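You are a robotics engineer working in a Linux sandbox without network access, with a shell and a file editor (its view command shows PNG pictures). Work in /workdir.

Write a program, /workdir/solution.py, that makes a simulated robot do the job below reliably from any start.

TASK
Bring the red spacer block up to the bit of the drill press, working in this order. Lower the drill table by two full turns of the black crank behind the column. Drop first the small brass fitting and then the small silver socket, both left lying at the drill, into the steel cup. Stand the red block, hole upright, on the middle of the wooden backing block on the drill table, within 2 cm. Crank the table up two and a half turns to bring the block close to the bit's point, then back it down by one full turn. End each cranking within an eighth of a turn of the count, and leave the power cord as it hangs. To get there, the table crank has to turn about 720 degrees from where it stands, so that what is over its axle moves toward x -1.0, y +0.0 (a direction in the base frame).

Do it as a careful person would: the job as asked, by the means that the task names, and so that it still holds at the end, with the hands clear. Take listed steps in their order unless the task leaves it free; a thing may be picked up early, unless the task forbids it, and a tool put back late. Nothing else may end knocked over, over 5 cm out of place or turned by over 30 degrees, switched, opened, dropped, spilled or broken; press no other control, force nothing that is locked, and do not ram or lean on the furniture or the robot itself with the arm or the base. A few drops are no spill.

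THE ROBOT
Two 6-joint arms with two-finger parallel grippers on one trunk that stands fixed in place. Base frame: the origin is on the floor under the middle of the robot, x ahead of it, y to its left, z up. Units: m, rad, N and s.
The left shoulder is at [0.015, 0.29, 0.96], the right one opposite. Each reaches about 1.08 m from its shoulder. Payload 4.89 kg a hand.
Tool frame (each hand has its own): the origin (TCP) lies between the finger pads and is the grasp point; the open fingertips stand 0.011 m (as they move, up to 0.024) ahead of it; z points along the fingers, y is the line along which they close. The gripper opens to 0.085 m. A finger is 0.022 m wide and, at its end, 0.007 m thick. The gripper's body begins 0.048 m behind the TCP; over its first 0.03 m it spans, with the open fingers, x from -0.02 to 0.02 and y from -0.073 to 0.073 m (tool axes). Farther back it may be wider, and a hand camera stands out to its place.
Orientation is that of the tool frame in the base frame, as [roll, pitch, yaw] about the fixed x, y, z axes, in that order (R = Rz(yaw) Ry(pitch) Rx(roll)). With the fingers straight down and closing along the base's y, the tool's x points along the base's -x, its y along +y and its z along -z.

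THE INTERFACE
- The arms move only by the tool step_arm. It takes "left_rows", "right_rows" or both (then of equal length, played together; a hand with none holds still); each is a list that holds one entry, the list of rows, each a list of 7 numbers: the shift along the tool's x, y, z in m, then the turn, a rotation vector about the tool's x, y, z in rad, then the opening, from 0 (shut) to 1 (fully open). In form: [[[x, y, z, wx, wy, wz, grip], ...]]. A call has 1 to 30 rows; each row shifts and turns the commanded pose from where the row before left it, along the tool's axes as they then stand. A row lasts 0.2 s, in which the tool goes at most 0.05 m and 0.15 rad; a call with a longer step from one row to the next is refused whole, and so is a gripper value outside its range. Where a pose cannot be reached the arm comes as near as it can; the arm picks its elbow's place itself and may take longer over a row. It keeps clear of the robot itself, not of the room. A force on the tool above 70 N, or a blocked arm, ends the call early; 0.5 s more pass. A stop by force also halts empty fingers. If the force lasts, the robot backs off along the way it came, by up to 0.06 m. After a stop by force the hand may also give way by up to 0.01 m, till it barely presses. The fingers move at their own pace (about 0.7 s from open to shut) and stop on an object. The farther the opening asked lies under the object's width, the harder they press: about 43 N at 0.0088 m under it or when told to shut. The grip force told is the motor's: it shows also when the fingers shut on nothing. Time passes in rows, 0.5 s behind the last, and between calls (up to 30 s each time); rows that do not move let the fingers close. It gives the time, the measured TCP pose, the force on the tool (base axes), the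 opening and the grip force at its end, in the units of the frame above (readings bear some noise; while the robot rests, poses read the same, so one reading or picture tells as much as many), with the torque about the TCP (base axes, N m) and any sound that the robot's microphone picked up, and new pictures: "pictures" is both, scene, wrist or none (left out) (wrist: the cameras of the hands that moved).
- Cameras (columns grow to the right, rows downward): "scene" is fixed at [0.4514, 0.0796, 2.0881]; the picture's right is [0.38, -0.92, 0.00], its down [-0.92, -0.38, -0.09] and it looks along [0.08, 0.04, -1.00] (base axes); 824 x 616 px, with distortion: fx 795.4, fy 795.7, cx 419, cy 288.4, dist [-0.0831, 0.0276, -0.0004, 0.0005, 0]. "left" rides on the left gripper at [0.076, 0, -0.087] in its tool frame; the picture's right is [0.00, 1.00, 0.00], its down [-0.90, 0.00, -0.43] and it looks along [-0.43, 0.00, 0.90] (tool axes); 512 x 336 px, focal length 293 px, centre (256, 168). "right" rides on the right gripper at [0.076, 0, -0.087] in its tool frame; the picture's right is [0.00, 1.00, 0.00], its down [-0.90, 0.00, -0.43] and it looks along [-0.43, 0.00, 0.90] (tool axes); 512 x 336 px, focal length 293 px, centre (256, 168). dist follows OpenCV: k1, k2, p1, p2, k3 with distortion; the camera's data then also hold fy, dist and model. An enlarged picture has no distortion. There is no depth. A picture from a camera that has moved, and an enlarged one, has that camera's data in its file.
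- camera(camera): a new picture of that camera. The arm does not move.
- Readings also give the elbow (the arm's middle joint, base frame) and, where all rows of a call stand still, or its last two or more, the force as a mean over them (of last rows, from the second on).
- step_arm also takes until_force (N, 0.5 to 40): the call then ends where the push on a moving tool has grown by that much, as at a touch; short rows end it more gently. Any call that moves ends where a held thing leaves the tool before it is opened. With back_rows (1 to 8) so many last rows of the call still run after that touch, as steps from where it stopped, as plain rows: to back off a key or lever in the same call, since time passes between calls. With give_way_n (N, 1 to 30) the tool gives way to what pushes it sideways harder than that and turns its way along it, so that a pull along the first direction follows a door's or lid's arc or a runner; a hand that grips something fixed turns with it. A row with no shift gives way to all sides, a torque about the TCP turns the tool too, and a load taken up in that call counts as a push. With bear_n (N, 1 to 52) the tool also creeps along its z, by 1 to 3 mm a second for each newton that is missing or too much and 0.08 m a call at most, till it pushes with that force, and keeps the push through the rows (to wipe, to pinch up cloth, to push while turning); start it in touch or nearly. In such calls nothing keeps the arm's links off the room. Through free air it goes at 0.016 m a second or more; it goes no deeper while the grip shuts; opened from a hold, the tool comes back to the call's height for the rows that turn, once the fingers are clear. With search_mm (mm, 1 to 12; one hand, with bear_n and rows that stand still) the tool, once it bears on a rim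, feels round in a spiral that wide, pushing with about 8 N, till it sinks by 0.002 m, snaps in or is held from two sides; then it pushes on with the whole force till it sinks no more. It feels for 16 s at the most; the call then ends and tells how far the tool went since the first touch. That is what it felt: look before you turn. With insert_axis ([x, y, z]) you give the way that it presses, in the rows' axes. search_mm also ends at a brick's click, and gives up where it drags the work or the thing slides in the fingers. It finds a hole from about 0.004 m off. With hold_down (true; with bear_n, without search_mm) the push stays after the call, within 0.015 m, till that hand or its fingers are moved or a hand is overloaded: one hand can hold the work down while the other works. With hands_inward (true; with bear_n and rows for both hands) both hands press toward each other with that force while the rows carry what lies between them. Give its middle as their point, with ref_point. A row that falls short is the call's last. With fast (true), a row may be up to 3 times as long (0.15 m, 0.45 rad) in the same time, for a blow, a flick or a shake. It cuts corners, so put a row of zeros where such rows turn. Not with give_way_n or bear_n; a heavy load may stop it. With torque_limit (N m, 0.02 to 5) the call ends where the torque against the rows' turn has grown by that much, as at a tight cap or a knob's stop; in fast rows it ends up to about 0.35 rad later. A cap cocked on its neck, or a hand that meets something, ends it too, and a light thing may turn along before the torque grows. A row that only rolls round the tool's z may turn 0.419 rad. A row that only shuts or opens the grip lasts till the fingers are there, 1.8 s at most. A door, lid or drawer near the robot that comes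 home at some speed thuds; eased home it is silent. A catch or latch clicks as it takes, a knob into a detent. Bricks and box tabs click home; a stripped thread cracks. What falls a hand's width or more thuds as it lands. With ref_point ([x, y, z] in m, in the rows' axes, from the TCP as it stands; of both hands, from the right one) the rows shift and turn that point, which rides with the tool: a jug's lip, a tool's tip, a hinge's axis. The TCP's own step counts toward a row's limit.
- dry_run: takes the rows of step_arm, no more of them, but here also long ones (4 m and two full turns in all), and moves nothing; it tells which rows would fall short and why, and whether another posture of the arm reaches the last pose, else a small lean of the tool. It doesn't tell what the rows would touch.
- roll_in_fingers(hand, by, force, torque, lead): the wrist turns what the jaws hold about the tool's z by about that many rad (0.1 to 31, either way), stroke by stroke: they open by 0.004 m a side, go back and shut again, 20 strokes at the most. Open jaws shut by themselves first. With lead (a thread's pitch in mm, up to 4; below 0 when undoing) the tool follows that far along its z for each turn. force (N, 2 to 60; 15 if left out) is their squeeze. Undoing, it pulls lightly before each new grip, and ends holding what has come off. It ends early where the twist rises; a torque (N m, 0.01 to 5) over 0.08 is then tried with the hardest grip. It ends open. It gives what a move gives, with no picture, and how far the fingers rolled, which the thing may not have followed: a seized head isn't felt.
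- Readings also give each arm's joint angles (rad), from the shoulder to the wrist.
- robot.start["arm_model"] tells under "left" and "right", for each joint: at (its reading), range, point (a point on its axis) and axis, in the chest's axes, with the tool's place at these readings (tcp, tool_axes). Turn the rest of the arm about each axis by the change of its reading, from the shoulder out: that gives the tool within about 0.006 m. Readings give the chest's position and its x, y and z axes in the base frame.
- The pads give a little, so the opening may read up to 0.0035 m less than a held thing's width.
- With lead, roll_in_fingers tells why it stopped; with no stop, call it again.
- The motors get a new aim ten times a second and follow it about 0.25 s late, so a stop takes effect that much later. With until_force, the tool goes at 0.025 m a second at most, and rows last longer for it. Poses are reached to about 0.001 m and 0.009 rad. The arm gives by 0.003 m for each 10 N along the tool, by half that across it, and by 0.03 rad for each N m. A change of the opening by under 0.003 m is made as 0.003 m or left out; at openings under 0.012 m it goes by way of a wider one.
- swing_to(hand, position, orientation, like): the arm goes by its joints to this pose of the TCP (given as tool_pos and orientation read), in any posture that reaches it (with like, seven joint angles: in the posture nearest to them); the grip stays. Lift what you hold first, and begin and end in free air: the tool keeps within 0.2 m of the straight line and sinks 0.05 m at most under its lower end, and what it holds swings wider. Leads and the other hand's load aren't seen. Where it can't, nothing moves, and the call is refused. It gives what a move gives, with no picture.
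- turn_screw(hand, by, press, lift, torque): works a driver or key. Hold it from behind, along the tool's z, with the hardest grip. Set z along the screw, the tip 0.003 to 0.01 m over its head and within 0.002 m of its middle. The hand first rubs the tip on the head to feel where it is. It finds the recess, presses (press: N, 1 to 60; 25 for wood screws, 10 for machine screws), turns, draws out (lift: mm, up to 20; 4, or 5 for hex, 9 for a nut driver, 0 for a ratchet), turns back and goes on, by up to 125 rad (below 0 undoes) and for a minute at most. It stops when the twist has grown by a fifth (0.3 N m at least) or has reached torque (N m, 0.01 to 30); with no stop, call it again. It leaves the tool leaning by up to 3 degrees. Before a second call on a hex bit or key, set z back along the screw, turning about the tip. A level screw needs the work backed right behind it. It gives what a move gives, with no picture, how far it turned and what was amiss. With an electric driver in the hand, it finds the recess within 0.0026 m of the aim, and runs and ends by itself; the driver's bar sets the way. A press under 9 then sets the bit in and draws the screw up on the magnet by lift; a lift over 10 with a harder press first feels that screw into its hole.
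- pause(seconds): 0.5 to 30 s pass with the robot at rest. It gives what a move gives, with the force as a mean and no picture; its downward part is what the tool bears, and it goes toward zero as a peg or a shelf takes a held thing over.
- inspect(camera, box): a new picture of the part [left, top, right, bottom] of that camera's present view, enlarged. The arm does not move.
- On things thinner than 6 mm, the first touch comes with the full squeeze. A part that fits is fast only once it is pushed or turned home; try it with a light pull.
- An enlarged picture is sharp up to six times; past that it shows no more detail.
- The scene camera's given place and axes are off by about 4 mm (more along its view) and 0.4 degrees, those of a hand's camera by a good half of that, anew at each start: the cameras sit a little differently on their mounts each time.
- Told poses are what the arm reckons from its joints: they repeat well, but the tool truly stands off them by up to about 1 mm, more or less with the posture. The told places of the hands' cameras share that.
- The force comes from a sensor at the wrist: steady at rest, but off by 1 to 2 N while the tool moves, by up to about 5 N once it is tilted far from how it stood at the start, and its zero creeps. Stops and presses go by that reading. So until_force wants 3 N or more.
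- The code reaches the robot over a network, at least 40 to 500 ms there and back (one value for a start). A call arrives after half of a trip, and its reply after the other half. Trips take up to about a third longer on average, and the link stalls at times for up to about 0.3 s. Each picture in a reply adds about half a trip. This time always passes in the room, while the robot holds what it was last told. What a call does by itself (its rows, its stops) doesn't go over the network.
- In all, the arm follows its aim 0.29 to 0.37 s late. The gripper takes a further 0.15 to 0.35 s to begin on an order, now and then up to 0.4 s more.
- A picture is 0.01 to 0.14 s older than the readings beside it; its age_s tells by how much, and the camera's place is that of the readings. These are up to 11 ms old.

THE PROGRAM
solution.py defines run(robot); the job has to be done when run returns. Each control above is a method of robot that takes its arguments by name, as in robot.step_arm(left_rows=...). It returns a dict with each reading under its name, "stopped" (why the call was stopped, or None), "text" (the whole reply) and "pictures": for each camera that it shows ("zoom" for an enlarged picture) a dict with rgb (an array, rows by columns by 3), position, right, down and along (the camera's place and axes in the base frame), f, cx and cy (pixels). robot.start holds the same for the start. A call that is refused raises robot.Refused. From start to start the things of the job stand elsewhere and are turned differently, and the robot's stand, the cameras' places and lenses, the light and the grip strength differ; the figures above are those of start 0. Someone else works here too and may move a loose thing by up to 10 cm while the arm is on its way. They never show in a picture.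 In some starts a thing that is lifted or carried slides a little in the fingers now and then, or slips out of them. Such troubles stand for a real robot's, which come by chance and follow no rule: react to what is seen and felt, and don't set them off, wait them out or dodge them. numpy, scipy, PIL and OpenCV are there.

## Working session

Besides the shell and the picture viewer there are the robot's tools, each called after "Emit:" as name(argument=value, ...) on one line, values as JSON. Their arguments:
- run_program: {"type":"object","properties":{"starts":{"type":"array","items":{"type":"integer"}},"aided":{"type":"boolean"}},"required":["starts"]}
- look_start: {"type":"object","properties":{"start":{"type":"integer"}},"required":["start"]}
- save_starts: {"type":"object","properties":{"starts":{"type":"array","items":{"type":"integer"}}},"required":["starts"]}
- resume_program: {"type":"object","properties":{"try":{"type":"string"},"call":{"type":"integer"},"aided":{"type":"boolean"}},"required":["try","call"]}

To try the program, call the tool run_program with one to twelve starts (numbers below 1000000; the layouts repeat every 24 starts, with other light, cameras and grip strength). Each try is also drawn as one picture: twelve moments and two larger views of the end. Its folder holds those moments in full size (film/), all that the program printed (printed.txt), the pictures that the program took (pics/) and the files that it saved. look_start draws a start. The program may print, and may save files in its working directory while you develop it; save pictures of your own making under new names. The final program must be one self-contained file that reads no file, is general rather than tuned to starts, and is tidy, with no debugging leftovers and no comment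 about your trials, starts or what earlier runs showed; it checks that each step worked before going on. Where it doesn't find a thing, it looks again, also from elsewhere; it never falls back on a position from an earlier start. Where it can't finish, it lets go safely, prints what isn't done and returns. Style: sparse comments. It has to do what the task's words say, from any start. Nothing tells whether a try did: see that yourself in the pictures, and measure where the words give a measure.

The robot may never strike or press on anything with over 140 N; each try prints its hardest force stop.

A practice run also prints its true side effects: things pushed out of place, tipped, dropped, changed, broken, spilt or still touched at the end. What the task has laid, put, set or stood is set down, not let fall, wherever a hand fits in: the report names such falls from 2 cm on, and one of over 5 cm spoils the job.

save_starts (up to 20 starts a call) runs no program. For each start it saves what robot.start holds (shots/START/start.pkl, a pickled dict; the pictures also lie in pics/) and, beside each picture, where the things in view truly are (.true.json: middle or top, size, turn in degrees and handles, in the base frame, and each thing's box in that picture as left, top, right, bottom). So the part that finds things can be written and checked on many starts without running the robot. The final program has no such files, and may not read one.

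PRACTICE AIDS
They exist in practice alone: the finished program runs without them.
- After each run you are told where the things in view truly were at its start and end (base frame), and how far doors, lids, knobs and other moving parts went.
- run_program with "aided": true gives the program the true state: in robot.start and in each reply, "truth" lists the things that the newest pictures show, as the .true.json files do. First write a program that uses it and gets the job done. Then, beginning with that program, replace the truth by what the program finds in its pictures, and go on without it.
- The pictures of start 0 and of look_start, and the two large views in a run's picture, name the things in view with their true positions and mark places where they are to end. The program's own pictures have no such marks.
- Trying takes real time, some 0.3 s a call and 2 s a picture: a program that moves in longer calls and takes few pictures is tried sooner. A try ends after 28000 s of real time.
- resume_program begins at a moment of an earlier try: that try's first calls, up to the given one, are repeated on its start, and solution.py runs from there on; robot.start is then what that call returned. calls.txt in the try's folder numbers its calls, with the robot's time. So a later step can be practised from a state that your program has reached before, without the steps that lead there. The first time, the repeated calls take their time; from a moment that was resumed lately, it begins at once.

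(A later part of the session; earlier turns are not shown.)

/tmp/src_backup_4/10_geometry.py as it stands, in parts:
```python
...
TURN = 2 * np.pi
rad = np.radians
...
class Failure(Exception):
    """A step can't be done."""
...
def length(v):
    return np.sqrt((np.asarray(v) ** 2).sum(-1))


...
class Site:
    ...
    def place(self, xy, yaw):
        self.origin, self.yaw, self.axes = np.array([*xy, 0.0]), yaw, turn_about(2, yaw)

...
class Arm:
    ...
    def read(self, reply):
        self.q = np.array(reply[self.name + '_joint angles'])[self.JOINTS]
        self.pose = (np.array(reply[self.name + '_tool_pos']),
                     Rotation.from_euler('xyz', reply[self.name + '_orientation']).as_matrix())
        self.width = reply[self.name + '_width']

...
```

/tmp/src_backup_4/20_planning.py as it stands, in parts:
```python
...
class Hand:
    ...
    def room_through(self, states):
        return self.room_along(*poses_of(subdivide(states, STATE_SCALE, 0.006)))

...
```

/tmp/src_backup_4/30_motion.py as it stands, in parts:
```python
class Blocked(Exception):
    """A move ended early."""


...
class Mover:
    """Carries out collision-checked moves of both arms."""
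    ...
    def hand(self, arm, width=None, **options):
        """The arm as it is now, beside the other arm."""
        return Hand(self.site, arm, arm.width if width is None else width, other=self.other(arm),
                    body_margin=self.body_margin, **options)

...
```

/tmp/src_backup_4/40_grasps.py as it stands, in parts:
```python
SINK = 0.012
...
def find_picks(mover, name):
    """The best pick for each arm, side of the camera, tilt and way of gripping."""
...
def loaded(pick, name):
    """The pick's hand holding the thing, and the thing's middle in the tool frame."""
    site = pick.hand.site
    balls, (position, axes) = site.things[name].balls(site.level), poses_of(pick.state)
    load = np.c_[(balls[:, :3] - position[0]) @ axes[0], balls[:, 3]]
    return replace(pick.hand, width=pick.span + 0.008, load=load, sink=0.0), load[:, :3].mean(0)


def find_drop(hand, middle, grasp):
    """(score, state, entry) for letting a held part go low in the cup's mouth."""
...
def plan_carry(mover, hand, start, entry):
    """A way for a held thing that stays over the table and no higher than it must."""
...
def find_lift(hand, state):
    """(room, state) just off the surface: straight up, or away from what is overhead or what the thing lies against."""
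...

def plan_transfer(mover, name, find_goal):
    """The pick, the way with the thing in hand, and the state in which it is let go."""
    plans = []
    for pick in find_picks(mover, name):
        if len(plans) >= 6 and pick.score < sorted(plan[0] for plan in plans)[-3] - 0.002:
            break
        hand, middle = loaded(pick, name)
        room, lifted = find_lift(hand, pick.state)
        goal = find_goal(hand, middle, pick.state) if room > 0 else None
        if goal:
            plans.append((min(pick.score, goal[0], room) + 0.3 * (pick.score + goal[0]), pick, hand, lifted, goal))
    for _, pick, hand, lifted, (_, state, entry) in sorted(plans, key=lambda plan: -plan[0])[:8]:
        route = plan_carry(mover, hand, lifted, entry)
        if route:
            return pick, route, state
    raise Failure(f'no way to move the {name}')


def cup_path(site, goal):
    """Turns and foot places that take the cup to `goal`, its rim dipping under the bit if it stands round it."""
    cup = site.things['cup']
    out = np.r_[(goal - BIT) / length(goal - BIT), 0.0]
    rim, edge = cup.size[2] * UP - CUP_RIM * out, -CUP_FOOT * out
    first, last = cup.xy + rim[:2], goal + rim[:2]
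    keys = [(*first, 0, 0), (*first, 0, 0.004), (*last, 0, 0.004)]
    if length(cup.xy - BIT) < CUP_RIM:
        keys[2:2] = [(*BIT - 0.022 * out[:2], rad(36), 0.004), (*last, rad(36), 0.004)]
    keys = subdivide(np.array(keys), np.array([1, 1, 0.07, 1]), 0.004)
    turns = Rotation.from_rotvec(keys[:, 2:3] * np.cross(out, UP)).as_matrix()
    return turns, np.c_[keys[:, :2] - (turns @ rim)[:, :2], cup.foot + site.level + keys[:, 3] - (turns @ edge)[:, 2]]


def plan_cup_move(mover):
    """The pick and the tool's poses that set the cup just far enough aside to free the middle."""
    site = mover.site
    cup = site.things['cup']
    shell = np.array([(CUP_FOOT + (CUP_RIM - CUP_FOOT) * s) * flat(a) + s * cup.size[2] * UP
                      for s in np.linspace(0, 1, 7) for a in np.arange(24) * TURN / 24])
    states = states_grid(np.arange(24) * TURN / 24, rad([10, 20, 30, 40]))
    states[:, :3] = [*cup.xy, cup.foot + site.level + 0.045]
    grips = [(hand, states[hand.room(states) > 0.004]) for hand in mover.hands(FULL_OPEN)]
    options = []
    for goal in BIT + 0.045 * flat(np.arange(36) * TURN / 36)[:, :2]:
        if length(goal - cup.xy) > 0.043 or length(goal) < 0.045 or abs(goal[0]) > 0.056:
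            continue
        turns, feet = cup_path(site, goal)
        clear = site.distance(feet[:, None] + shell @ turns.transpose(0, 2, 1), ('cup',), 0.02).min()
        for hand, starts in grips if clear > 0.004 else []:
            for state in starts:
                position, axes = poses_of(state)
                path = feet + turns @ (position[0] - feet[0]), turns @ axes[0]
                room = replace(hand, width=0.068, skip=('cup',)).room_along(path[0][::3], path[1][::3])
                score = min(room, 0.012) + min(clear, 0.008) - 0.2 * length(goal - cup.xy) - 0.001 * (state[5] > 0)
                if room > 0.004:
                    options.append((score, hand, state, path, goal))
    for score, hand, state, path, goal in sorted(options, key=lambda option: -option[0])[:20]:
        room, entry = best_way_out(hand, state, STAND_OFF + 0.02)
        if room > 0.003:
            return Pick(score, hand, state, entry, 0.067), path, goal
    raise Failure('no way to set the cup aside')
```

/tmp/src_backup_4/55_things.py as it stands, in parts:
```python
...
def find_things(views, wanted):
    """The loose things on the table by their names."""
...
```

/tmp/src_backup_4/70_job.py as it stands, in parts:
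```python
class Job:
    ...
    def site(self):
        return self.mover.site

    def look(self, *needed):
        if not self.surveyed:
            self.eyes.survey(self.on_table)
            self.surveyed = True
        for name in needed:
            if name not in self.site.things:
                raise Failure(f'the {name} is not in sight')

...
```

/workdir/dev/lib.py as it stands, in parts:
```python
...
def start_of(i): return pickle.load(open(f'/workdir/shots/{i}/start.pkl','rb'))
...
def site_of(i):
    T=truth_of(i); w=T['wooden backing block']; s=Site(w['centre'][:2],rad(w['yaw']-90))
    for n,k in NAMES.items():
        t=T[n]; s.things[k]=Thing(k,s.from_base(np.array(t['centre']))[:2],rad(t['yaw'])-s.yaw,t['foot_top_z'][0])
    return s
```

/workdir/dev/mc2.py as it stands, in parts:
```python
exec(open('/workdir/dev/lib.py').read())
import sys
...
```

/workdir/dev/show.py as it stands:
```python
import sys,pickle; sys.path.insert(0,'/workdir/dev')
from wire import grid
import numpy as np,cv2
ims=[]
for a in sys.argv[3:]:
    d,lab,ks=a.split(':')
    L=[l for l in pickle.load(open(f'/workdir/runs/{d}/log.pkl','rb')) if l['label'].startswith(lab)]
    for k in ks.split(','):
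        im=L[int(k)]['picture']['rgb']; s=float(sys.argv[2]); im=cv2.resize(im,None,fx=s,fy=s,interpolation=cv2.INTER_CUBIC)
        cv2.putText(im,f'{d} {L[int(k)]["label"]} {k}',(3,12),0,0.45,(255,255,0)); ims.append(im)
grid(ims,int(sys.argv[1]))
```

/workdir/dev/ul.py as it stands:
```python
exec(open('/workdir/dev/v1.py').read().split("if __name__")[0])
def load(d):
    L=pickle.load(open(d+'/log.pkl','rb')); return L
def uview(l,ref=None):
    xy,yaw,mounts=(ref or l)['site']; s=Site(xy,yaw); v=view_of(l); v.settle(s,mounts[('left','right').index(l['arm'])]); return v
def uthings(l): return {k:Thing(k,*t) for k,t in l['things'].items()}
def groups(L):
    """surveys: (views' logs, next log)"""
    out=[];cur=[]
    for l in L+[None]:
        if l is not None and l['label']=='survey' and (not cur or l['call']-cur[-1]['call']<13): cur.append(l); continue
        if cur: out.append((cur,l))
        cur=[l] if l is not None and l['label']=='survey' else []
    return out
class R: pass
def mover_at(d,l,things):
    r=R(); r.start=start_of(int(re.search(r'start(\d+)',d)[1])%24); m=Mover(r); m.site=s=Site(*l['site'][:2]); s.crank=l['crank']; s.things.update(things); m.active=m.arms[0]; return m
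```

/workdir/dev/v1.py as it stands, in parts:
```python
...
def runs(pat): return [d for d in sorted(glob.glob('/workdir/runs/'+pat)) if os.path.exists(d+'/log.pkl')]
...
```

Emit:
run_program(starts=[289,291,295,296,301,302,303,305,307,308,309,310])

```text
start 289: the program ran to its end; ended at 877 s after 396 calls; force stops 0; side effects: none; picture: runs/016_start289/film.png
truly, at the start (base frame, m): table crank middle [0.654, 0.305, 1.013], turned to -0.0 degrees (shut -2160.0, open 720.0); brass union middle [0.675, -0.105, 1.138], turned -173.0 degrees; oil cup middle [0.722, 0.035, 1.169], turned 90.0 degrees; socket middle [0.602, -0.006, 1.145], turned -10.0 degrees; spacer block middle [0.545, -0.011, 1.106], turned 90.0 degrees; wooden backing block middle [0.67, -0.04, 1.112], turned 90.0 degrees; drill chuck middle [0.674, -0.041, 1.331], turned to 0.0 degrees (shut 0.0, open 360.0)
truly, at the end (base frame, m): table crank middle [0.654, 0.305, 1.12], turned to -179.8 degrees (shut -2160.0, open 720.0); brass union middle [0.72, 0.026, 1.135], turned 166.0 degrees; oil cup middle [0.722, 0.034, 1.162], turned 90.0 degrees; socket middle [0.731, 0.046, 1.142], turned 2.0 degrees; spacer block middle [0.672, -0.041, 1.137], turned 91.0 degrees; wooden backing block middle [0.67, -0.04, 1.105], turned 90.0 degrees
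truly, parts that move: table crank turns from -2160 (shut) to 720 (open) degrees: -0 at the start, -718.5 to 177 on the way, -179.8 at the end; drill chuck turns from 0 (shut) to 360 (open) degrees: 0 at the start, 0 to 0 on the way, 0 at the end; drill table slides from -90 (shut) to 30 (open) mm: -0 at the start, -29.9 to 7.4 on the way, -7.5 at the end; drill feed handle turns from 0 (shut) to 150 (open) degrees: -0 at the start, -0 to -0 on the way, -0 at the end
stand_block miss 4; check_end miss 4; strokes 70 maxF [ 8. 21.  4.]

start 291: the program ran to its end; ended at 821 s after 346 calls; force stops 0; side effects: none; picture: runs/016_start291/film.png
truly, at the start (base frame, m): table crank middle [0.804, 0.355, 1.013], turned to -0.0 degrees (shut -2160.0, open 720.0); brass union middle [0.853, -0.01, 1.138], turned -2.0 degrees; oil cup middle [0.857, 0.061, 1.169], turned 61.0 degrees; socket middle [0.8, -0.017, 1.145], turned -10.0 degrees; spacer block middle [0.695, 0.039, 1.106], turned 90.0 degrees; wooden backing block middle [0.82, 0.01, 1.112], turned 90.0 degrees; drill chuck middle [0.824, 0.009, 1.331], turned to 0.0 degrees (shut 0.0, open 360.0)
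truly, at the end (base frame, m): table crank middle [0.803, 0.355, 1.12], turned to -181.3 degrees (shut -2160.0, open 720.0); brass union middle [0.855, 0.055, 1.135], turned -18.0 degrees; oil cup middle [0.857, 0.061, 1.162], turned 61.0 degrees; socket middle [0.856, 0.074, 1.142], turned -11.0 degrees; spacer block middle [0.817, 0.007, 1.136], turned 122.0 degrees; wooden backing block middle [0.82, 0.01, 1.105], turned 90.0 degrees
truly, parts that move: table crank turns from -2160 (shut) to 720 (open) degrees: -0 at the start, -719 to 177.6 on the way, -181.3 at the end; drill chuck turns from 0 (shut) to 360 (open) degrees: 0 at the start, 0 to 0 on the way, 0 at the end; drill quill slides from 0 (shut) to 90 (open) mm: -0 at the start, -0 to -0 on the way, -0 at the end; drill table slides from -90 (shut) to 30 (open) mm: -0 at the start, -30 to 7.4 on the way, -7.6 at the end; drill feed handle turns from 0 (shut) to 150 (open) degrees: -0 at the start, -0 to -0 on the way, -0 at the end
stand_block miss 3; check_end miss 3; strokes 48 maxF [11. 20.  5.]

start 295: the program ran to its end; ended at 837 s after 348 calls; force stops 0; side effects: none; picture: runs/016_start295/film.png
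truly, at the start (base frame, m): table crank middle [0.854, 0.305, 1.013], turned to -0.0 degrees (shut -2160.0, open 720.0); brass union middle [0.812, 0.025, 1.138], turned 152.0 degrees; oil cup middle [0.911, 0.025, 1.169], turned 59.0 degrees; socket middle [0.836, -0.075, 1.145], turned 11.0 degrees; spacer block middle [0.745, -0.011, 1.106], turned 90.0 degrees; wooden backing block middle [0.87, -0.04, 1.112], turned 90.0 degrees
truly, at the end (base frame, m): table crank middle [0.854, 0.305, 1.12], turned to -180.2 degrees (shut -2160.0, open 720.0); brass union middle [0.919, 0.04, 1.135], turned 157.0 degrees; oil cup middle [0.916, 0.032, 1.162], turned 58.0 degrees; socket middle [0.92, 0.017, 1.142], turned -29.0 degrees; spacer block middle [0.869, -0.038, 1.136], turned 90.0 degrees; wooden backing block middle [0.87, -0.04, 1.105], turned 90.0 degrees
truly, parts that move: table crank turns from -2160 (shut) to 720 (open) degrees: -0 at the start, -719.6 to 177.4 on the way, -180.2 at the end; drill chuck turns from 0 (shut) to 360 (open) degrees: 0 at the start, 0 to 0 on the way, 0 at the end; drill table slides from -90 (shut) to 30 (open) mm: -0 at the start, -30 to 7.4 on the way, -7.5 at the end; drill feed handle turns from 0 (shut) to 150 (open) degrees: -0 at the start, -0 to -0 on the way, -0 at the end
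stand_block miss 2; check_end miss 2; strokes 48 maxF [ 9. 19.  6.]

start 296: the program ran to its end; ended at 931 s after 365 calls; force stops 0; side effects: none; picture: runs/016_start296/film.png
truly, at the start (base frame, m): table crank middle [0.654, 0.305, 1.013], turned to -0.0 degrees (shut -2160.0, open 720.0); brass union middle [0.617, 0.021, 1.138], turned 49.0 degrees; oil cup middle [0.722, 0.035, 1.169], turned 90.0 degrees; socket middle [0.643, -0.106, 1.145], turned -137.0 degrees; spacer block middle [0.545, -0.011, 1.106], turned 90.0 degrees; wooden backing block middle [0.67, -0.04, 1.112], turned 90.0 degrees; drill chuck middle [0.674, -0.041, 1.331], turned to 0.0 degrees (shut 0.0, open 360.0)
truly, at the end (base frame, m): table crank middle [0.654, 0.305, 1.12], turned to -179.5 degrees (shut -2160.0, open 720.0); brass union middle [0.716, 0.022, 1.135], turned -28.0 degrees; oil cup middle [0.72, 0.03, 1.162], turned 89.0 degrees; socket middle [0.724, 0.04, 1.142], turned -121.0 degrees; spacer block middle [0.671, -0.04, 1.137], turned 91.0 degrees; wooden backing block middle [0.67, -0.04, 1.105], turned 90.0 degrees
truly, parts that move: table crank turns from -2160 (shut) to 720 (open) degrees: -0 at the start, -720 to 176.8 on the way, -179.5 at the end; drill chuck turns from 0 (shut) to 360 (open) degrees: 0 at the start, 0 to 0 on the way, 0 at the end; drill table slides from -90 (shut) to 30 (open) mm: -0 at the start, -30 to 7.4 on the way, -7.5 at the end; drill feed handle turns from 0 (shut) to 150 (open) degrees: -0 at the start, -0 to -0 on the way, -0 at the end
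stand_block miss 2; check_end miss 2; strokes 61 maxF [10. 22.  4.]

start 301: the program ran to its end; ended at 747 s after 305 calls; force stops 0; side effects: none; picture: runs/016_start301/film.png
truly, at the start (base frame, m): table crank middle [0.754, 0.305, 1.013], turned to -0.0 degrees (shut -2160.0, open 720.0); brass union middle [0.735, 0.028, 1.138], turned 6.0 degrees; oil cup middle [0.819, 0.015, 1.169], turned -10.0 degrees; socket middle [0.746, -0.08, 1.145], turned -113.0 degrees; spacer block middle [0.645, -0.011, 1.106], turned 90.0 degrees; wooden backing block middle [0.77, -0.04, 1.112], turned 90.0 degrees; drill chuck middle [0.774, -0.041, 1.331], turned to 0.0 degrees (shut 0.0, open 360.0)
truly, at the end (base frame, m): table crank middle [0.753, 0.305, 1.12], turned to -180.7 degrees (shut -2160.0, open 720.0); brass union middle [0.819, 0.016, 1.135], turned -22.0 degrees; oil cup middle [0.819, 0.015, 1.162], turned -10.0 degrees; socket middle [0.818, 0.002, 1.152], turned -131.0 degrees; spacer block middle [0.771, -0.04, 1.136], turned 92.0 degrees; wooden backing block middle [0.77, -0.04, 1.105], turned 90.0 degrees
truly, parts that move: table crank turns from -2160 (shut) to 720 (open) degrees: -0 at the start, -719.3 to 178.1 on the way, -180.7 at the end; drill chuck turns from 0 (shut) to 360 (open) degrees: 0 at the start, 0 to 0 on the way, 0 at the end; drill table slides from -90 (shut) to 30 (open) mm: -0 at the start, -30 to 7.4 on the way, -7.5 at the end; drill feed handle turns from 0 (shut) to 150 (open) degrees: -0 at the start, -0 to -0 on the way, -0 at the end
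stand_block miss 2; check_end miss 2; strokes 37 maxF [11. 21.  6.]

start 302: the program ran to its end; ended at 840 s after 339 calls; force stops 0; side effects: none; picture: runs/016_start302/film.png
truly, at the start (base frame, m): table crank middle [0.804, 0.305, 1.013], turned to -0.0 degrees (shut -2160.0, open 720.0); brass union middle [0.77, 0.045, 1.138], turned -180.0 degrees; oil cup middle [0.856, 0.003, 1.169], turned 144.0 degrees; socket middle [0.765, -0.02, 1.145], turned -180.0 degrees; spacer block middle [0.695, -0.011, 1.106], turned 90.0 degrees; wooden backing block middle [0.82, -0.04, 1.112], turned 90.0 degrees
truly, at the end (base frame, m): table crank middle [0.805, 0.305, 1.12], turned to -179.2 degrees (shut -2160.0, open 720.0); brass union middle [0.859, 0.008, 1.135], turned -168.0 degrees; oil cup middle [0.857, 0.003, 1.162], turned 144.0 degrees; socket middle [0.863, -0.008, 1.15], turned 178.0 degrees; spacer block middle [0.813, -0.045, 1.137], turned 137.0 degrees; wooden backing block middle [0.82, -0.04, 1.105], turned 90.0 degrees
truly, parts that move: table crank turns from -2160 (shut) to 720 (open) degrees: -0 at the start, -719.7 to 177 on the way, -179.2 at the end; drill chuck turns from 0 (shut) to 360 (open) degrees: 0 at the start, 0 to 0 on the way, 0 at the end; drill table slides from -90 (shut) to 30 (open) mm: -0 at the start, -30 to 7.4 on the way, -7.5 at the end; drill feed handle turns from 0 (shut) to 150 (open) degrees: -0 at the start, -0 to -0 on the way, -0 at the end
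stand_block miss 7; check_end miss 7; strokes 48 maxF [ 8. 22.  3.]

start 303: the program ran to its end; ended at 920 s after 332 calls; force stops 0; side effects: none; picture: runs/016_start303/film.png
truly, at the start (base frame, m): table crank middle [0.704, 0.305, 1.013], turned to -0.0 degrees (shut -2160.0, open 720.0); brass union middle [0.653, -0.005, 1.138], turned 62.0 degrees; oil cup middle [0.753, 0.005, 1.169], turned -156.0 degrees; socket middle [0.658, -0.066, 1.145], turned -179.0 degrees; spacer block middle [0.595, -0.011, 1.106], turned 90.0 degrees; wooden backing block middle [0.72, -0.04, 1.112], turned 90.0 degrees; drill chuck middle [0.724, -0.041, 1.331], turned to 0.0 degrees (shut 0.0, open 360.0)
truly, at the end (base frame, m): table crank middle [0.702, 0.305, 1.12], turned to -181.5 degrees (shut -2160.0, open 720.0); brass union middle [0.754, 0.005, 1.135], turned 59.0 degrees; oil cup middle [0.753, 0.005, 1.162], turned -156.0 degrees; socket middle [0.752, 0.006, 1.155], turned 150.0 degrees; spacer block middle [0.714, -0.045, 1.136], turned 137.0 degrees; wooden backing block middle [0.72, -0.04, 1.105], turned 90.0 degrees
truly, parts that move: table crank turns from -2160 (shut) to 720 (open) degrees: -0 at the start, -720.7 to 177.6 on the way, -181.5 at the end; drill chuck turns from 0 (shut) to 360 (open) degrees: 0 at the start, 0 to 0 on the way, 0 at the end; drill table slides from -90 (shut) to 30 (open) mm: -0 at the start, -30 to 7.4 on the way, -7.6 at the end; drill feed handle turns from 0 (shut) to 150 (open) degrees: -0 at the start, -0 to -0 on the way, -0 at the end
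stand_block miss 8; check_end miss 8; strokes 48 maxF [ 6. 21.  3.]

start 305: the program ran to its end; ended at 814 s after 325 calls; force stops 0; side effects: none; picture: runs/016_start305/film.png
truly, at the start (base frame, m): table crank middle [0.754, 0.305, 1.013], turned to -0.0 degrees (shut -2160.0, open 720.0); brass union middle [0.741, -0.047, 1.138], turned -73.0 degrees; oil cup middle [0.822, 0.035, 1.169], turned 90.0 degrees; socket middle [0.792, -0.076, 1.145], turned 161.0 degrees; spacer block middle [0.645, -0.011, 1.106], turned 90.0 degrees; wooden backing block middle [0.77, -0.04, 1.112], turned 90.0 degrees; drill chuck middle [0.774, -0.041, 1.331], turned to 0.0 degrees (shut 0.0, open 360.0)
truly, at the end (base frame, m): table crank middle [0.755, 0.305, 1.12], turned to -179.0 degrees (shut -2160.0, open 720.0); brass union middle [0.823, 0.031, 1.135], turned -84.0 degrees; oil cup middle [0.822, 0.035, 1.162], turned 90.0 degrees; socket middle [0.833, 0.036, 1.153], turned -168.0 degrees; spacer block middle [0.771, -0.041, 1.137], turned 90.0 degrees; wooden backing block middle [0.77, -0.04, 1.105], turned 90.0 degrees
truly, parts that move: table crank turns from -2160 (shut) to 720 (open) degrees: -0 at the start, -719.1 to 176.7 on the way, -179 at the end; drill chuck turns from 0 (shut) to 360 (open) degrees: 0 at the start, 0 to 0 on the way, 0 at the end; drill table slides from -90 (shut) to 30 (open) mm: -0 at the start, -30 to 7.4 on the way, -7.5 at the end; drill feed handle turns from 0 (shut) to 150 (open) degrees: -0 at the start, -0 to -0 on the way, -0 at the end
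stand_block miss 2; check_end miss 3; strokes 41 maxF [10. 21.  4.]

start 307: the program ran to its end; ended at 828 s after 353 calls; force stops 0; side effects: none; picture: runs/016_start307/film.png
truly, at the start (base frame, m): table crank middle [0.854, 0.305, 1.013], turned to -0.0 degrees (shut -2160.0, open 720.0); brass union middle [0.818, 0.02, 1.138], turned -51.0 degrees; oil cup middle [0.922, 0.035, 1.169], turned 90.0 degrees; socket middle [0.809, -0.083, 1.145], turned -155.0 degrees; spacer block middle [0.745, -0.011, 1.106], turned 90.0 degrees; wooden backing block middle [0.87, -0.04, 1.112], turned 90.0 degrees
truly, at the end (base frame, m): table crank middle [0.854, 0.305, 1.12], turned to -180.4 degrees (shut -2160.0, open 720.0); brass union middle [0.924, 0.031, 1.135], turned 6.0 degrees; oil cup middle [0.922, 0.035, 1.162], turned 90.0 degrees; spacer block middle [0.87, -0.04, 1.136], turned 91.0 degrees; wooden backing block middle [0.87, -0.04, 1.105], turned 90.0 degrees
truly, parts that move: table crank turns from -2160 (shut) to 720 (open) degrees: -0 at the start, -719.4 to 177.7 on the way, -180.4 at the end; drill chuck turns from 0 (shut) to 360 (open) degrees: 0 at the start, 0 to 0 on the way, 0 at the end; drill table slides from -90 (shut) to 30 (open) mm: -0 at the start, -30 to 7.4 on the way, -7.5 at the end; drill feed handle turns from 0 (shut) to 150 (open) degrees: -0 at the start, -0 to -0 on the way, -0 at the end
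stand_block miss 1; check_end miss 1; strokes 49 maxF [ 7. 20.  3.]

start 308: the program ran to its end; ended at 955 s after 401 calls; force stops 0; side effects: none; picture: runs/016_start308/film.png
truly, at the start (base frame, m): table crank middle [0.654, 0.305, 1.013], turned to -0.0 degrees (shut -2160.0, open 720.0); brass union middle [0.685, -0.036, 1.138], turned -171.0 degrees; oil cup middle [0.722, 0.035, 1.169], turned 90.0 degrees; socket middle [0.696, -0.113, 1.145], turned -95.0 degrees; spacer block middle [0.545, -0.011, 1.106], turned 90.0 degrees; wooden backing block middle [0.67, -0.04, 1.112], turned 90.0 degrees; drill chuck middle [0.674, -0.041, 1.331], turned to 0.0 degrees (shut 0.0, open 360.0)
truly, at the end (base frame, m): table crank middle [0.654, 0.305, 1.12], turned to -180.0 degrees (shut -2160.0, open 720.0); brass union middle [0.715, 0.032, 1.135], turned 118.0 degrees; oil cup middle [0.722, 0.035, 1.162], turned 90.0 degrees; socket middle [0.732, 0.04, 1.144], turned -101.0 degrees; spacer block middle [0.67, -0.04, 1.136], turned 92.0 degrees; wooden backing block middle [0.67, -0.04, 1.105], turned 90.0 degrees
truly, parts that move: table crank turns from -2160 (shut) to 720 (open) degrees: -0 at the start, -721 to 176.6 on the way, -180 at the end; drill chuck turns from 0 (shut) to 360 (open) degrees: 0 at the start, 0 to 0 on the way, 0 at the end; drill table slides from -90 (shut) to 30 (open) mm: -0 at the start, -30 to 7.4 on the way, -7.5 at the end; drill feed handle turns from 0 (shut) to 150 (open) degrees: -0 at the start, -0 to -0 on the way, -0 at the end
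stand_block miss 1; check_end miss 2; strokes 70 maxF [10. 19.  4.]

start 309: the program ran to its end; ended at 266 s after 88 calls; force stops 0; side effects: none; picture: runs/016_start309/film.png
truly, at the start (base frame, m): table crank middle [0.754, 0.305, 1.013], turned to -0.0 degrees (shut -2160.0, open 720.0); brass union middle [0.827, -0.087, 1.138], turned -134.0 degrees; oil cup middle [0.822, 0.035, 1.169], turned 90.0 degrees; socket middle [0.74, -0.016, 1.145], turned -123.0 degrees; spacer block middle [0.645, -0.011, 1.106], turned 90.0 degrees; wooden backing block middle [0.77, -0.04, 1.112], turned 90.0 degrees; drill chuck middle [0.774, -0.041, 1.331], turned to 0.0 degrees (shut 0.0, open 360.0)
truly, at the end (base frame, m): table crank middle [0.752, 0.305, 0.983], turned to -718.2 degrees (shut -2160.0, open 720.0); brass union middle [0.827, -0.087, 1.108], turned -134.0 degrees; oil cup middle [0.822, 0.035, 1.139], turned 90.0 degrees; socket middle [0.74, -0.016, 1.116], turned -123.0 degrees; spacer block middle [0.645, -0.011, 1.076], turned 90.0 degrees; wooden backing block middle [0.77, -0.04, 1.083], turned 90.0 degrees
truly, parts that move: table crank turns from -2160 (shut) to 720 (open) degrees: -0 at the start, -718.2 to 0.1 on the way, -718.2 at the end; drill chuck turns from 0 (shut) to 360 (open) degrees: 0 at the start, 0 to 0 on the way, 0 at the end; drill table slides from -90 (shut) to 30 (open) mm: -0 at the start, -29.9 to -0 on the way, -29.9 at the end
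Stopped: no way to move the fitting. Not done: drop the brass fitting into the cup; drop the socket into the cup; stand the red block on the middle; raise the table by two and a half turns; lower the table by one turn; check the block at the end
strokes 13 maxF [10. 10.  3.]

start 310: the program ran to its end; ended at 912 s after 370 calls; force stops 0; side effects: none; picture: runs/016_start310/film.png
truly, at the start (base frame, m): table crank middle [0.804, 0.305, 1.013], turned to -0.0 degrees (shut -2160.0, open 720.0); brass union middle [0.877, 0.046, 1.138], turned 158.0 degrees; oil cup middle [0.836, -0.056, 1.169], turned -119.0 degrees; socket middle [0.752, -0.108, 1.145], turned -110.0 degrees; spacer block middle [0.695, -0.011, 1.106], turned 90.0 degrees; wooden backing block middle [0.82, -0.04, 1.112], turned 90.0 degrees
truly, at the end (base frame, m): table crank middle [0.803, 0.305, 1.12], turned to -180.4 degrees (shut -2160.0, open 720.0); brass union middle [0.851, -0.084, 1.135], turned 163.0 degrees; oil cup middle [0.853, -0.076, 1.162], turned -120.0 degrees; spacer block middle [0.81, -0.029, 1.136], turned 46.0 degrees; wooden backing block middle [0.82, -0.04, 1.105], turned 90.0 degrees
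truly, parts that move: table crank turns from -2160 (shut) to 720 (open) degrees: -0 at the start, -719.7 to 177.3 on the way, -180.4 at the end; drill chuck turns from 0 (shut) to 360 (open) degrees: 0 at the start, 0 to 0 on the way, 0 at the end; drill table slides from -90 (shut) to 30 (open) mm: -0 at the start, -30 to 7.4 on the way, -7.5 at the end; drill feed handle turns from 0 (shut) to 150 (open) degrees: -0 at the start, -0 to -0 on the way, -0 at the end
stand_block miss 13; check_end miss 13; strokes 48 maxF [11. 23.  8.]
```

```bash
cd /workdir && cat > dev/v22.py <<'E'
exec(open('/workdir/dev/ul.py').read())
def fmt(s): return '(%.3f %.3f %.3f h%.0f t%.0f %s)'%(*s[:3],*np.degrees(s[3:5]),'dn' if s[5] else 'up')
d=runs('016*309')[0]; L=load(d); S=groups(L)[-1][0][-3:]; V=[uview(l,S[-1]) for l in S]; th=find_things(V,{'cup','block','fitting','socket'}); print(th)
print(site_of(21).things)
m=mover_at(d,S[-1],th); print(m.site.origin,m.site.yaw,m.site.crank); t=time.time(); P=find_picks(m,'fitting'); print(len(P),time.time()-t)
for p in P:
    h,mid=loaded(p,'fitting'); room,l=find_lift(h,p.state); g=find_drop(h,mid,p.state); t=time.time()
    r=g and plan_carry(m,h,l,g[2])
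    print(p.hand.arm.name,'%.4f'%p.score,p.span,fmt(p.state),'lift %.4f'%room,g and ('%.4f'%g[0],fmt(g[1])),r and len(r),'%.1f'%(time.time()-t),flush=True)
E
OMP_NUM_THREADS=1 python3 dev/v22.py; OMP_NUM_THREADS=1 python3 dev/show.py 3 1 016_start309:survey:3,4,5
```

```text
{'cup': Thing(kind='cup', xy=array([0.0535, 0.0755]), yaw=0.0, foot=np.float64(1.131), tipped=False), 'block': Thing(kind='block', xy=array([-0.1242,  0.0286]), yaw=np.float64(1.59973160437812), foot=np.float64(1.093), tipped=False), 'fitting': Thing(kind='fitting', xy=array([ 0.0562, -0.0461]), yaw=np.float64(0.8403163484269893), foot=np.float64(1.131), tipped=False), 'socket': Thing(kind='socket', xy=array([-0.0298,  0.0253]), yaw=np.float64(0.4211050833187977), foot=np.float64(1.131), tipped=False)}
{'wood': Thing(kind='wood', xy=array([0., 0.]), yaw=0.0, foot=1.093, tipped=False), 'fitting': Thing(kind='fitting', xy=array([ 0.057, -0.047]), yaw=np.float64(-2.3387411976724017), foot=1.131, tipped=False), 'cup': Thing(kind='cup', xy=array([0.052, 0.075]), yaw=np.float64(1.5707963267948966), foot=1.131, tipped=False), 'socket': Thing(kind='socket', xy=array([-0.03 ,  0.024]), yaw=np.float64(-2.1642082724729685), foot=1.131, tipped=False), 'block': Thing(kind='block', xy=array([-0.125,  0.029]), yaw=np.float64(1.5707963267948966), foot=1.093, tipped=False)}
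[ 0.7696 -0.0397  0.    ] 0.0005303054490831287 -12.553165726296024
30 3.691333055496216
right 0.0105 0.015 (0.050 -0.053 1.128 h48 t46 up) lift 0.0100 ('0.0061', '(0.039 0.075 1.198 h3 t30 up)') None 3.7
right 0.0103 0.015 (0.049 -0.054 1.127 h48 t39 up) lift 0.0100 ('0.0065', '(0.043 0.078 1.191 h-12 t40 up)') None 2.2
right 0.0102 0.015 (0.051 -0.052 1.129 h48 t55 up) lift 0.0100 ('0.0060', '(0.037 0.075 1.198 h3 t30 up)') None 2.6
right 0.0100 0.015 (0.049 -0.054 1.125 h48 t32 up) lift 0.0100 ('0.0067', '(0.045 0.077 1.190 h-12 t40 up)') None 3.1
right 0.0098 0.015 (0.049 -0.055 1.123 h48 t25 up) lift 0.0100 ('0.0066', '(0.047 0.077 1.189 h-12 t40 up)') None 2.8
right 0.0098 0.015 (0.052 -0.051 1.130 h48 t65 up) lift 0.0100 ('0.0058', '(0.036 0.075 1.196 h3 t30 up)') None 2.2
right 0.0095 0.015 (0.050 -0.053 1.128 h48 t46 dn) lift 0.0100 ('0.0061', '(0.039 0.075 1.198 h3 t30 dn)') 5 0.7
right 0.0093 0.015 (0.049 -0.054 1.127 h48 t39 dn) lift 0.0100 ('0.0065', '(0.043 0.078 1.191 h-12 t40 dn)') 6 1.0
right 0.0092 0.015 (0.051 -0.052 1.129 h48 t55 dn) lift 0.0100 ('0.0060', '(0.037 0.075 1.198 h3 t30 dn)') 6 0.7
right 0.0090 0.015 (0.049 -0.054 1.125 h48 t32 dn) lift 0.0100 ('0.0067', '(0.045 0.077 1.190 h-12 t40 dn)') 6 1.0
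right 0.0088 0.015 (0.049 -0.055 1.123 h48 t25 dn) lift 0.0100 ('0.0066', '(0.047 0.077 1.189 h-12 t40 dn)') 5 1.1
right 0.0088 0.015 (0.052 -0.051 1.130 h48 t65 dn) lift 0.0100 ('0.0058', '(0.036 0.075 1.196 h3 t30 dn)') 4 0.9
left 0.0078 0.015 (0.047 -0.051 1.127 h28 t39 up) lift 0.0100 ('0.0050', '(0.045 0.081 1.211 h-32 t40 up)') None 2.6
left 0.0069 0.015 (0.043 -0.056 1.128 h28 t46 up) lift 0.0100 ('0.0067', '(0.036 0.074 1.200 h-2 t40 up)') 5 1.0
left 0.0068 0.015 (0.047 -0.051 1.127 h28 t39 dn) lift 0.0100 ('0.0067', '(0.040 0.076 1.199 h-2 t30 dn)') 6 0.8
left 0.0059 0.015 (0.043 -0.056 1.128 h28 t46 dn) lift 0.0100 ('0.0067', '(0.036 0.074 1.200 h-2 t40 dn)') 5 0.8
left -0.0004 0.026 (0.045 -0.049 1.125 h15 t32 up) lift 0.0070 ('0.0072', '(0.042 0.075 1.198 h0 t30 up)') 5 0.7
right -0.0005 0.026 (0.055 -0.055 1.128 h81 t46 up) lift 0.0100 ('0.0051', '(0.042 0.077 1.201 h-9 t40 up)') None 2.1
right -0.0007 0.026 (0.055 -0.057 1.127 h81 t39 up) lift 0.0100 ('0.0052', '(0.043 0.077 1.201 h-9 t40 up)') None 2.5
right -0.0008 0.026 (0.055 -0.054 1.129 h81 t55 up) lift 0.0100 ('0.0050', '(0.040 0.078 1.200 h-9 t40 up)') None 2.3
right -0.0009 0.026 (0.054 -0.057 1.125 h81 t32 up) lift 0.0100 ('0.0052', '(0.042 0.077 1.198 h-9 t30 up)') None 2.4
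right -0.0011 0.026 (0.054 -0.057 1.123 h81 t25 up) lift 0.0100 ('0.0050', '(0.047 0.077 1.199 h-9 t40 up)') None 2.4
right -0.0015 0.026 (0.055 -0.055 1.128 h81 t46 dn) lift 0.0100 ('0.0051', '(0.042 0.077 1.201 h-9 t40 dn)') 5 1.4
right -0.0017 0.026 (0.055 -0.057 1.127 h81 t39 dn) lift 0.0100 ('0.0052', '(0.043 0.077 1.201 h-9 t40 dn)') 5 1.3
right -0.0017 0.038 (0.057 -0.055 1.128 h96 t46 up) lift 0.0100 ('0.0039', '(0.042 0.077 1.211 h-9 t40 up)') None 2.2
right -0.0018 0.026 (0.055 -0.054 1.129 h81 t55 dn) lift 0.0100 ('0.0050', '(0.040 0.078 1.200 h-9 t40 dn)') 5 1.1
right -0.0019 0.026 (0.054 -0.057 1.125 h81 t32 dn) lift 0.0100 ('0.0052', '(0.042 0.077 1.198 h-9 t30 dn)') 6 1.5
right -0.0019 0.038 (0.057 -0.057 1.127 h96 t39 up) lift 0.0100 ('0.0040', '(0.043 0.077 1.211 h-9 t40 up)') None 3.9
right -0.0020 0.038 (0.057 -0.054 1.129 h96 t55 up) lift 0.0100 ('0.0038', '(0.040 0.078 1.210 h-9 t40 up)') None 3.9
right -0.0021 0.026 (0.054 -0.057 1.123 h81 t25 dn) lift 0.0100 ('0.0050', '(0.047 0.077 1.199 h-9 t40 dn)') 5 1.4
```

View /workdir/dev/v.png

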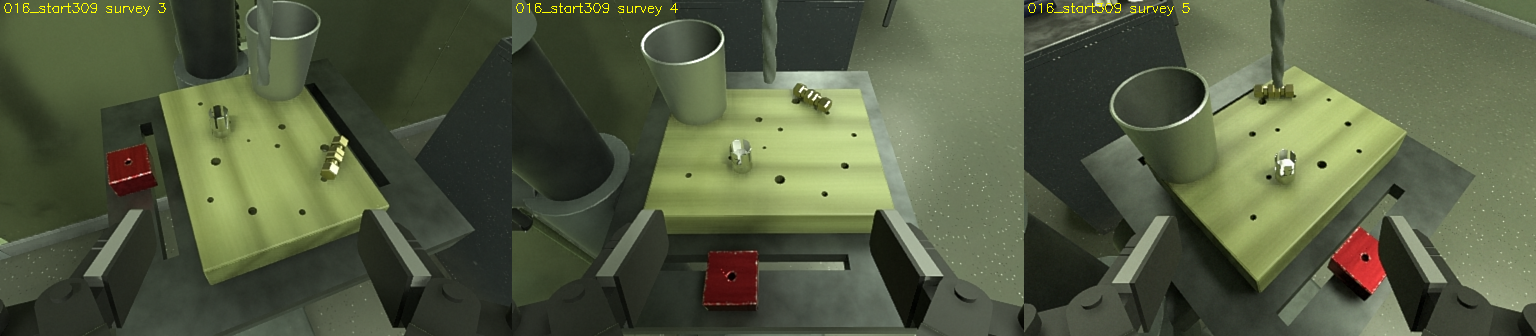

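```bash
cd /workdir && python3 - <<'E'
f='src/40_grasps.py'
s=open(f).read()
a=s.index("def plan_transfer("); b=s.index("def cup_path(")
s=s[:a]+'''def plan_transfer(mover, name, find_goal):
    """The pick, the way with the thing in hand, and the state in which it is let go."""
    picks, plans, failed = find_picks(mover, name), [], []

    def posture(pick):
        return pick.hand.arm, pick.state[5]

    while picks or plans:
        if picks and (len(plans) < 6 or picks[0].score > sorted(plan[0] for plan in plans)[-3] - 0.002):
            pick = picks.pop(0)
            hand, middle = loaded(pick, name)
            room, lifted = find_lift(hand, pick.state)
            goal = find_goal(hand, middle, pick.state) if room > 0 else None
            if goal:
                plans.append((min(pick.score, goal[0], room) + 0.3 * (pick.score + goal[0]), pick, hand, lifted, goal))
            continue
        scores = [score - 0.001 * failed.count(posture(pick)) for score, pick, *_ in plans]
        _, pick, hand, lifted, (_, state, entry) = plans.pop(np.argmax(scores))
        route = plan_carry(mover, hand, lifted, entry)
        if route:
            return pick, route, state
        failed.append(posture(pick))
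    raise Blocked(f'no way to move the {name}')


'''+s[b:]
s=s.replace("raise Failure('no way to set the cup aside')","raise Blocked('no way to set the cup aside')")
open(f,'w').write(s)
f='src/30_motion.py'
s=open(f).read()
s=s.replace('"""A move ended early."""','"""An attempt ended early; another may do after a new look."""')
open(f,'w').write(s)
E
cat dev/calls.py; cat > dev/mc3.py <<'E'
exec(open('/workdir/dev/lib.py').read())
import sys
class R: pass
def fmt(s): return '(%.3f %.3f %.3f h%.0f t%.0f %s)'%(*s[:3],*np.degrees(s[3:5]),'dn' if s[5] else 'up')
N=int(sys.argv[2]); rng=np.random.default_rng(int(sys.argv[3]) if len(sys.argv)>3 else 1)
for i in eval(sys.argv[1]):
    st={}
    for n in range(N):
        r=R(); r.start=start_of(i); m=Mover(r); m.rng=rng; s=m.site=site_of(i); s.crank=-2*TURN; m.active=m.arms[rng.integers(2)]
        s.place(s.origin[:2]+rng.normal(size=2)*0.001,s.yaw+rng.normal()*0.003)
        for k,t in s.things.items():
            if k!='wood': t.xy=t.xy+rng.normal(size=2)*0.0013; t.yaw+=rng.normal()*rad(4 if k=='fitting' else 2)
        if length(s.things['cup'].xy)<0.042:
            try: p,path,goal=plan_cup_move(m); s.things['cup'].xy=goal+rng.normal(size=2)*0.002
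            except Blocked as e: print(i,n,'FAIL',e,flush=True); continue
        for name,g in(('fitting',find_drop),('socket',find_drop),('block',find_stand)):
            t=time.time()
            try:
                pick,route,state=plan_transfer(m,name,g); h,mid=loaded(pick,name); m.active=pick.hand.arm
                st.setdefault(name,[]).append([pick.score,h.room_through(route),replace(h,sink=SINK).room(state)[0],-(time.time()-t)/1000])
            except Blocked as e: print(i,n,'FAIL',e,{k:(t.xy,t.yaw) for k,t in s.things.items()},flush=True)
            del s.things[name]
    print(i,*[f'{k[0]} {(1000*np.min(v,0)).round(1)}' for k,v in st.items()],flush=True)
E
(OMP_NUM_THREADS=1 nohup python3 dev/mc3.py "[21,3,22,17,18,5,9,11,2,8,23,16]" 8 > dev/o1.txt 2>&1 &) ; (OMP_NUM_THREADS=1 nohup python3 dev/mc3.py "[0,1,4,6,7,10,12,13,14,15,19,20]" 8 > dev/o2.txt 2>&1 &); echo started
```

```text
import pickle,sys,numpy as np
np.set_printoptions(precision=4,suppress=True,linewidth=200)
T,EV=pickle.load(open(f'/workdir/runs/{sys.argv[1]}/text.pkl','rb'))
for i in range(int(sys.argv[2]),int(sys.argv[3])):
    k,kw,r=T[i]
    if k!='step_arm': print(i+1,k); continue
    a='left' if 'left_rows' in kw else 'right'; rows=np.array(kw[a+'_rows'][0])
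    print(i+1,a[0],len(rows),'g%.4f'%(rows[-1,6]*0.085),kw.get('until_force',''),np.array(r[a+'_tool_pos']),'w',r[a+'_width'],'F',r[a+'_contact_force'],r[a+'_gripper_force'],(r['stopped'] or '')[:60])
started
```

```bash
cd /workdir && cat > dev/v23.py <<'E'
import pickle,sys,glob,numpy as np
for d in sorted(glob.glob('/workdir/runs/'+sys.argv[1])):
    L=pickle.load(open(d+'/log.pkl','rb')); o=[];last=None
    for l in L:
        c=l['things'].get('cup')
        if c is not None and (last is None or np.hypot(*(c[0]-last))>0.002): o.append((l['call'],l['label'],c[0].round(3).tolist(),sorted(k[0] for k in l['things'] if k not in('wood','cup')))); last=c[0]
    print(d[-12:],*o)
E
python3 dev/v23.py '01[346]*'
```

```text
013_start196 (19, 'find_crank', [0.029, 0.067], ['b', 'f', 's'])
013_start197 (19, 'find_crank', [0.054, 0.076], ['b', 'f', 's'])
014_start240 (19, 'find_crank', [0.054, 0.076], ['b', 'f', 's']) (138, 'confirm', [0.054, 0.078], ['b', 's'])
014_start242 (19, 'find_crank', [0.054, 0.075], ['b', 'f', 's'])
014_start243 (19, 'find_crank', [0.038, 0.052], ['b', 'f', 's']) (140, 'confirm', [0.032, 0.052], ['b', 's'])
014_start245 (19, 'find_crank', [0.055, 0.076], ['b', 'f', 's'])
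014_start246 (19, 'find_crank', [0.02, 0.053], ['b', 'f', 's'])
014_start249 (19, 'find_crank', [0.015, 0.068], ['b', 'f', 's'])
014_start250 (21, 'find_crank', [0.051, 0.03], ['b', 'f', 's']) (134, 'confirm', [0.06, 0.02], ['b', 's'])
014_start251 (19, 'find_crank', [0.053, 0.076], ['b', 'f', 's'])
014_start252 (19, 'find_crank', [0.018, 0.059], ['b', 'f', 's'])
014_start256 (17, 'find_crank', [0.048, 0.071], ['b', 'f', 's'])
014_start262 (19, 'find_crank', [0.018, -0.016], ['b', 'f', 's']) (118, 'survey', [0.033, -0.035], ['b', 'f', 's']) (194, 'confirm', [0.035, -0.037], ['b', 's'])
014_start263 (20, 'find_crank', [0.053, 0.075], ['b', 'f', 's'])
016_start289 (21, 'find_crank', [0.053, 0.076], ['b', 'f', 's'])
016_start291 (19, 'find_crank', [0.038, 0.051], ['b', 'f', 's'])
016_start295 (19, 'find_crank', [0.042, 0.065], ['b', 'f', 's']) (138, 'confirm', [0.047, 0.073], ['b', 's'])
016_start296 (21, 'find_crank', [0.053, 0.076], ['b', 'f', 's']) (133, 'confirm', [0.052, 0.07], ['b', 's'])
016_start301 (19, 'find_crank', [0.05, 0.055], ['b', 'f', 's'])
016_start302 (19, 'find_crank', [0.038, 0.043], ['b', 'f', 's'])
016_start303 (21, 'find_crank', [0.035, 0.045], ['b', 'f', 's'])
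016_start305 (19, 'find_crank', [0.054, 0.076], ['b', 'f', 's'])
016_start307 (19, 'find_crank', [0.053, 0.076], ['b', 'f', 's'])
016_start308 (21, 'find_crank', [0.054, 0.075], ['b', 'f', 's'])
016_start309 (19, 'find_crank', [0.054, 0.075], ['b', 'f', 's'])
016_start310 (21, 'find_crank', [0.017, -0.015], ['b', 'f', 's']) (122, 'survey', [0.033, -0.035], ['b', 'f', 's'])
```

```bash
cd /workdir && for a in "016_start295 110 119" "016_start296 105 114" "014_start250 106 115"; do echo $a; python3 dev/calls.py $a; done; ls runs/016_start295 runs/016_start295/film; sed -n 112,120p runs/016_start295/calls.txt | cut -c1-200
```

```text
016_start295 110 119
111 l 1 g0.0232  [0.902  0.0309 1.1916] w 0.024 F [-2.0, -0.4, -2.5] 0.1 
112 l 4 g0.0232  [0.9021 0.0308 1.2271] w 0.024 F [-2.2, -0.3, -2.9] 0.0 
113 dry_run
114 l 21 g0.0232  [0.7809 0.1479 1.3627] w 0.024 F [-1.3, -0.8, -3.4] 0.1 
115 dry_run
116 l 21 g0.0232  [0.3212 0.3971 1.2562] w 0.024 F [0.9, 0.3, 0.5] 0.0 
117 dry_run
118 r 16 g0.0850  [ 0.5748 -0.2033  1.2638] w 0.0853 F [-1.0, -0.1, 0.0] 0.0 
119 dry_run
016_start296 105 114
106 dry_run
107 r 17 g0.0030  [0.713  0.0384 1.2275] w 0.0151 F [-1.5, -0.2, 0.4] 21.9 
108 camera
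109 r 4 g0.0030 8 [0.7133 0.0382 1.1907] w 0.0151 F [-1.0, -0.5, 0.8] 22.3 
110 r 1 g0.0231  [0.7133 0.0382 1.1907] w 0.0233 F [-1.0, -0.7, 1.1] 0.0 
111 r 4 g0.0231  [0.7132 0.0383 1.2272] w 0.0233 F [-1.1, -0.1, 0.4] 0.0 
112 dry_run
113 r 18 g0.0231  [0.599  0.0228 1.1768] w 0.0233 F [0.8, 0.7, 0.9] 0.0 
114 dry_run
014_start250 106 115
107 dry_run
108 l 23 g0.0320  [ 0.7619 -0.0022  1.2292] w 0.0441 F [-1.9, 3.6, 0.5] 27.4 
109 camera
110 l 2 g0.0320 8 [ 0.7618 -0.0023  1.2122] w 0.0441 F [-1.0, 2.7, 0.7] 27.4 
111 l 1 g0.0521  [ 0.7617 -0.0023  1.2121] w 0.0521 F [-1.1, 3.0, 1.0] 0.0 
112 l 2 g0.0521  [ 0.7617 -0.0024  1.2289] w 0.0521 F [-1.5, 2.9, -0.1] 0.1 
113 dry_run
114 l 17 g0.0521  [0.5969 0.0593 1.2931] w 0.0521 F [-1.2, 2.2, 0.5] 0.2 
115 dry_run
runs/016_start295:
calls.txt
film
film.png
log.pkl
pics
printed.txt
solution.py
text.pkl

runs/016_start295/film:
00_0s.png
01_43s.png
02_67s.png
03_110s.png
04_139s.png
05_197s.png
06_251s.png
07_351s.png
08_440s.png
09_610s.png
10_722s.png
11_837s.png
112 266.4 s step_arm
113 270.4 s dry_run
114 275.4 s step_arm
115 275.6 s dry_run
116 280.6 s step_arm
117 280.8 s dry_run
118 284.9 s step_arm
119 285.1 s dry_run
120 289.1 s step_arm
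```

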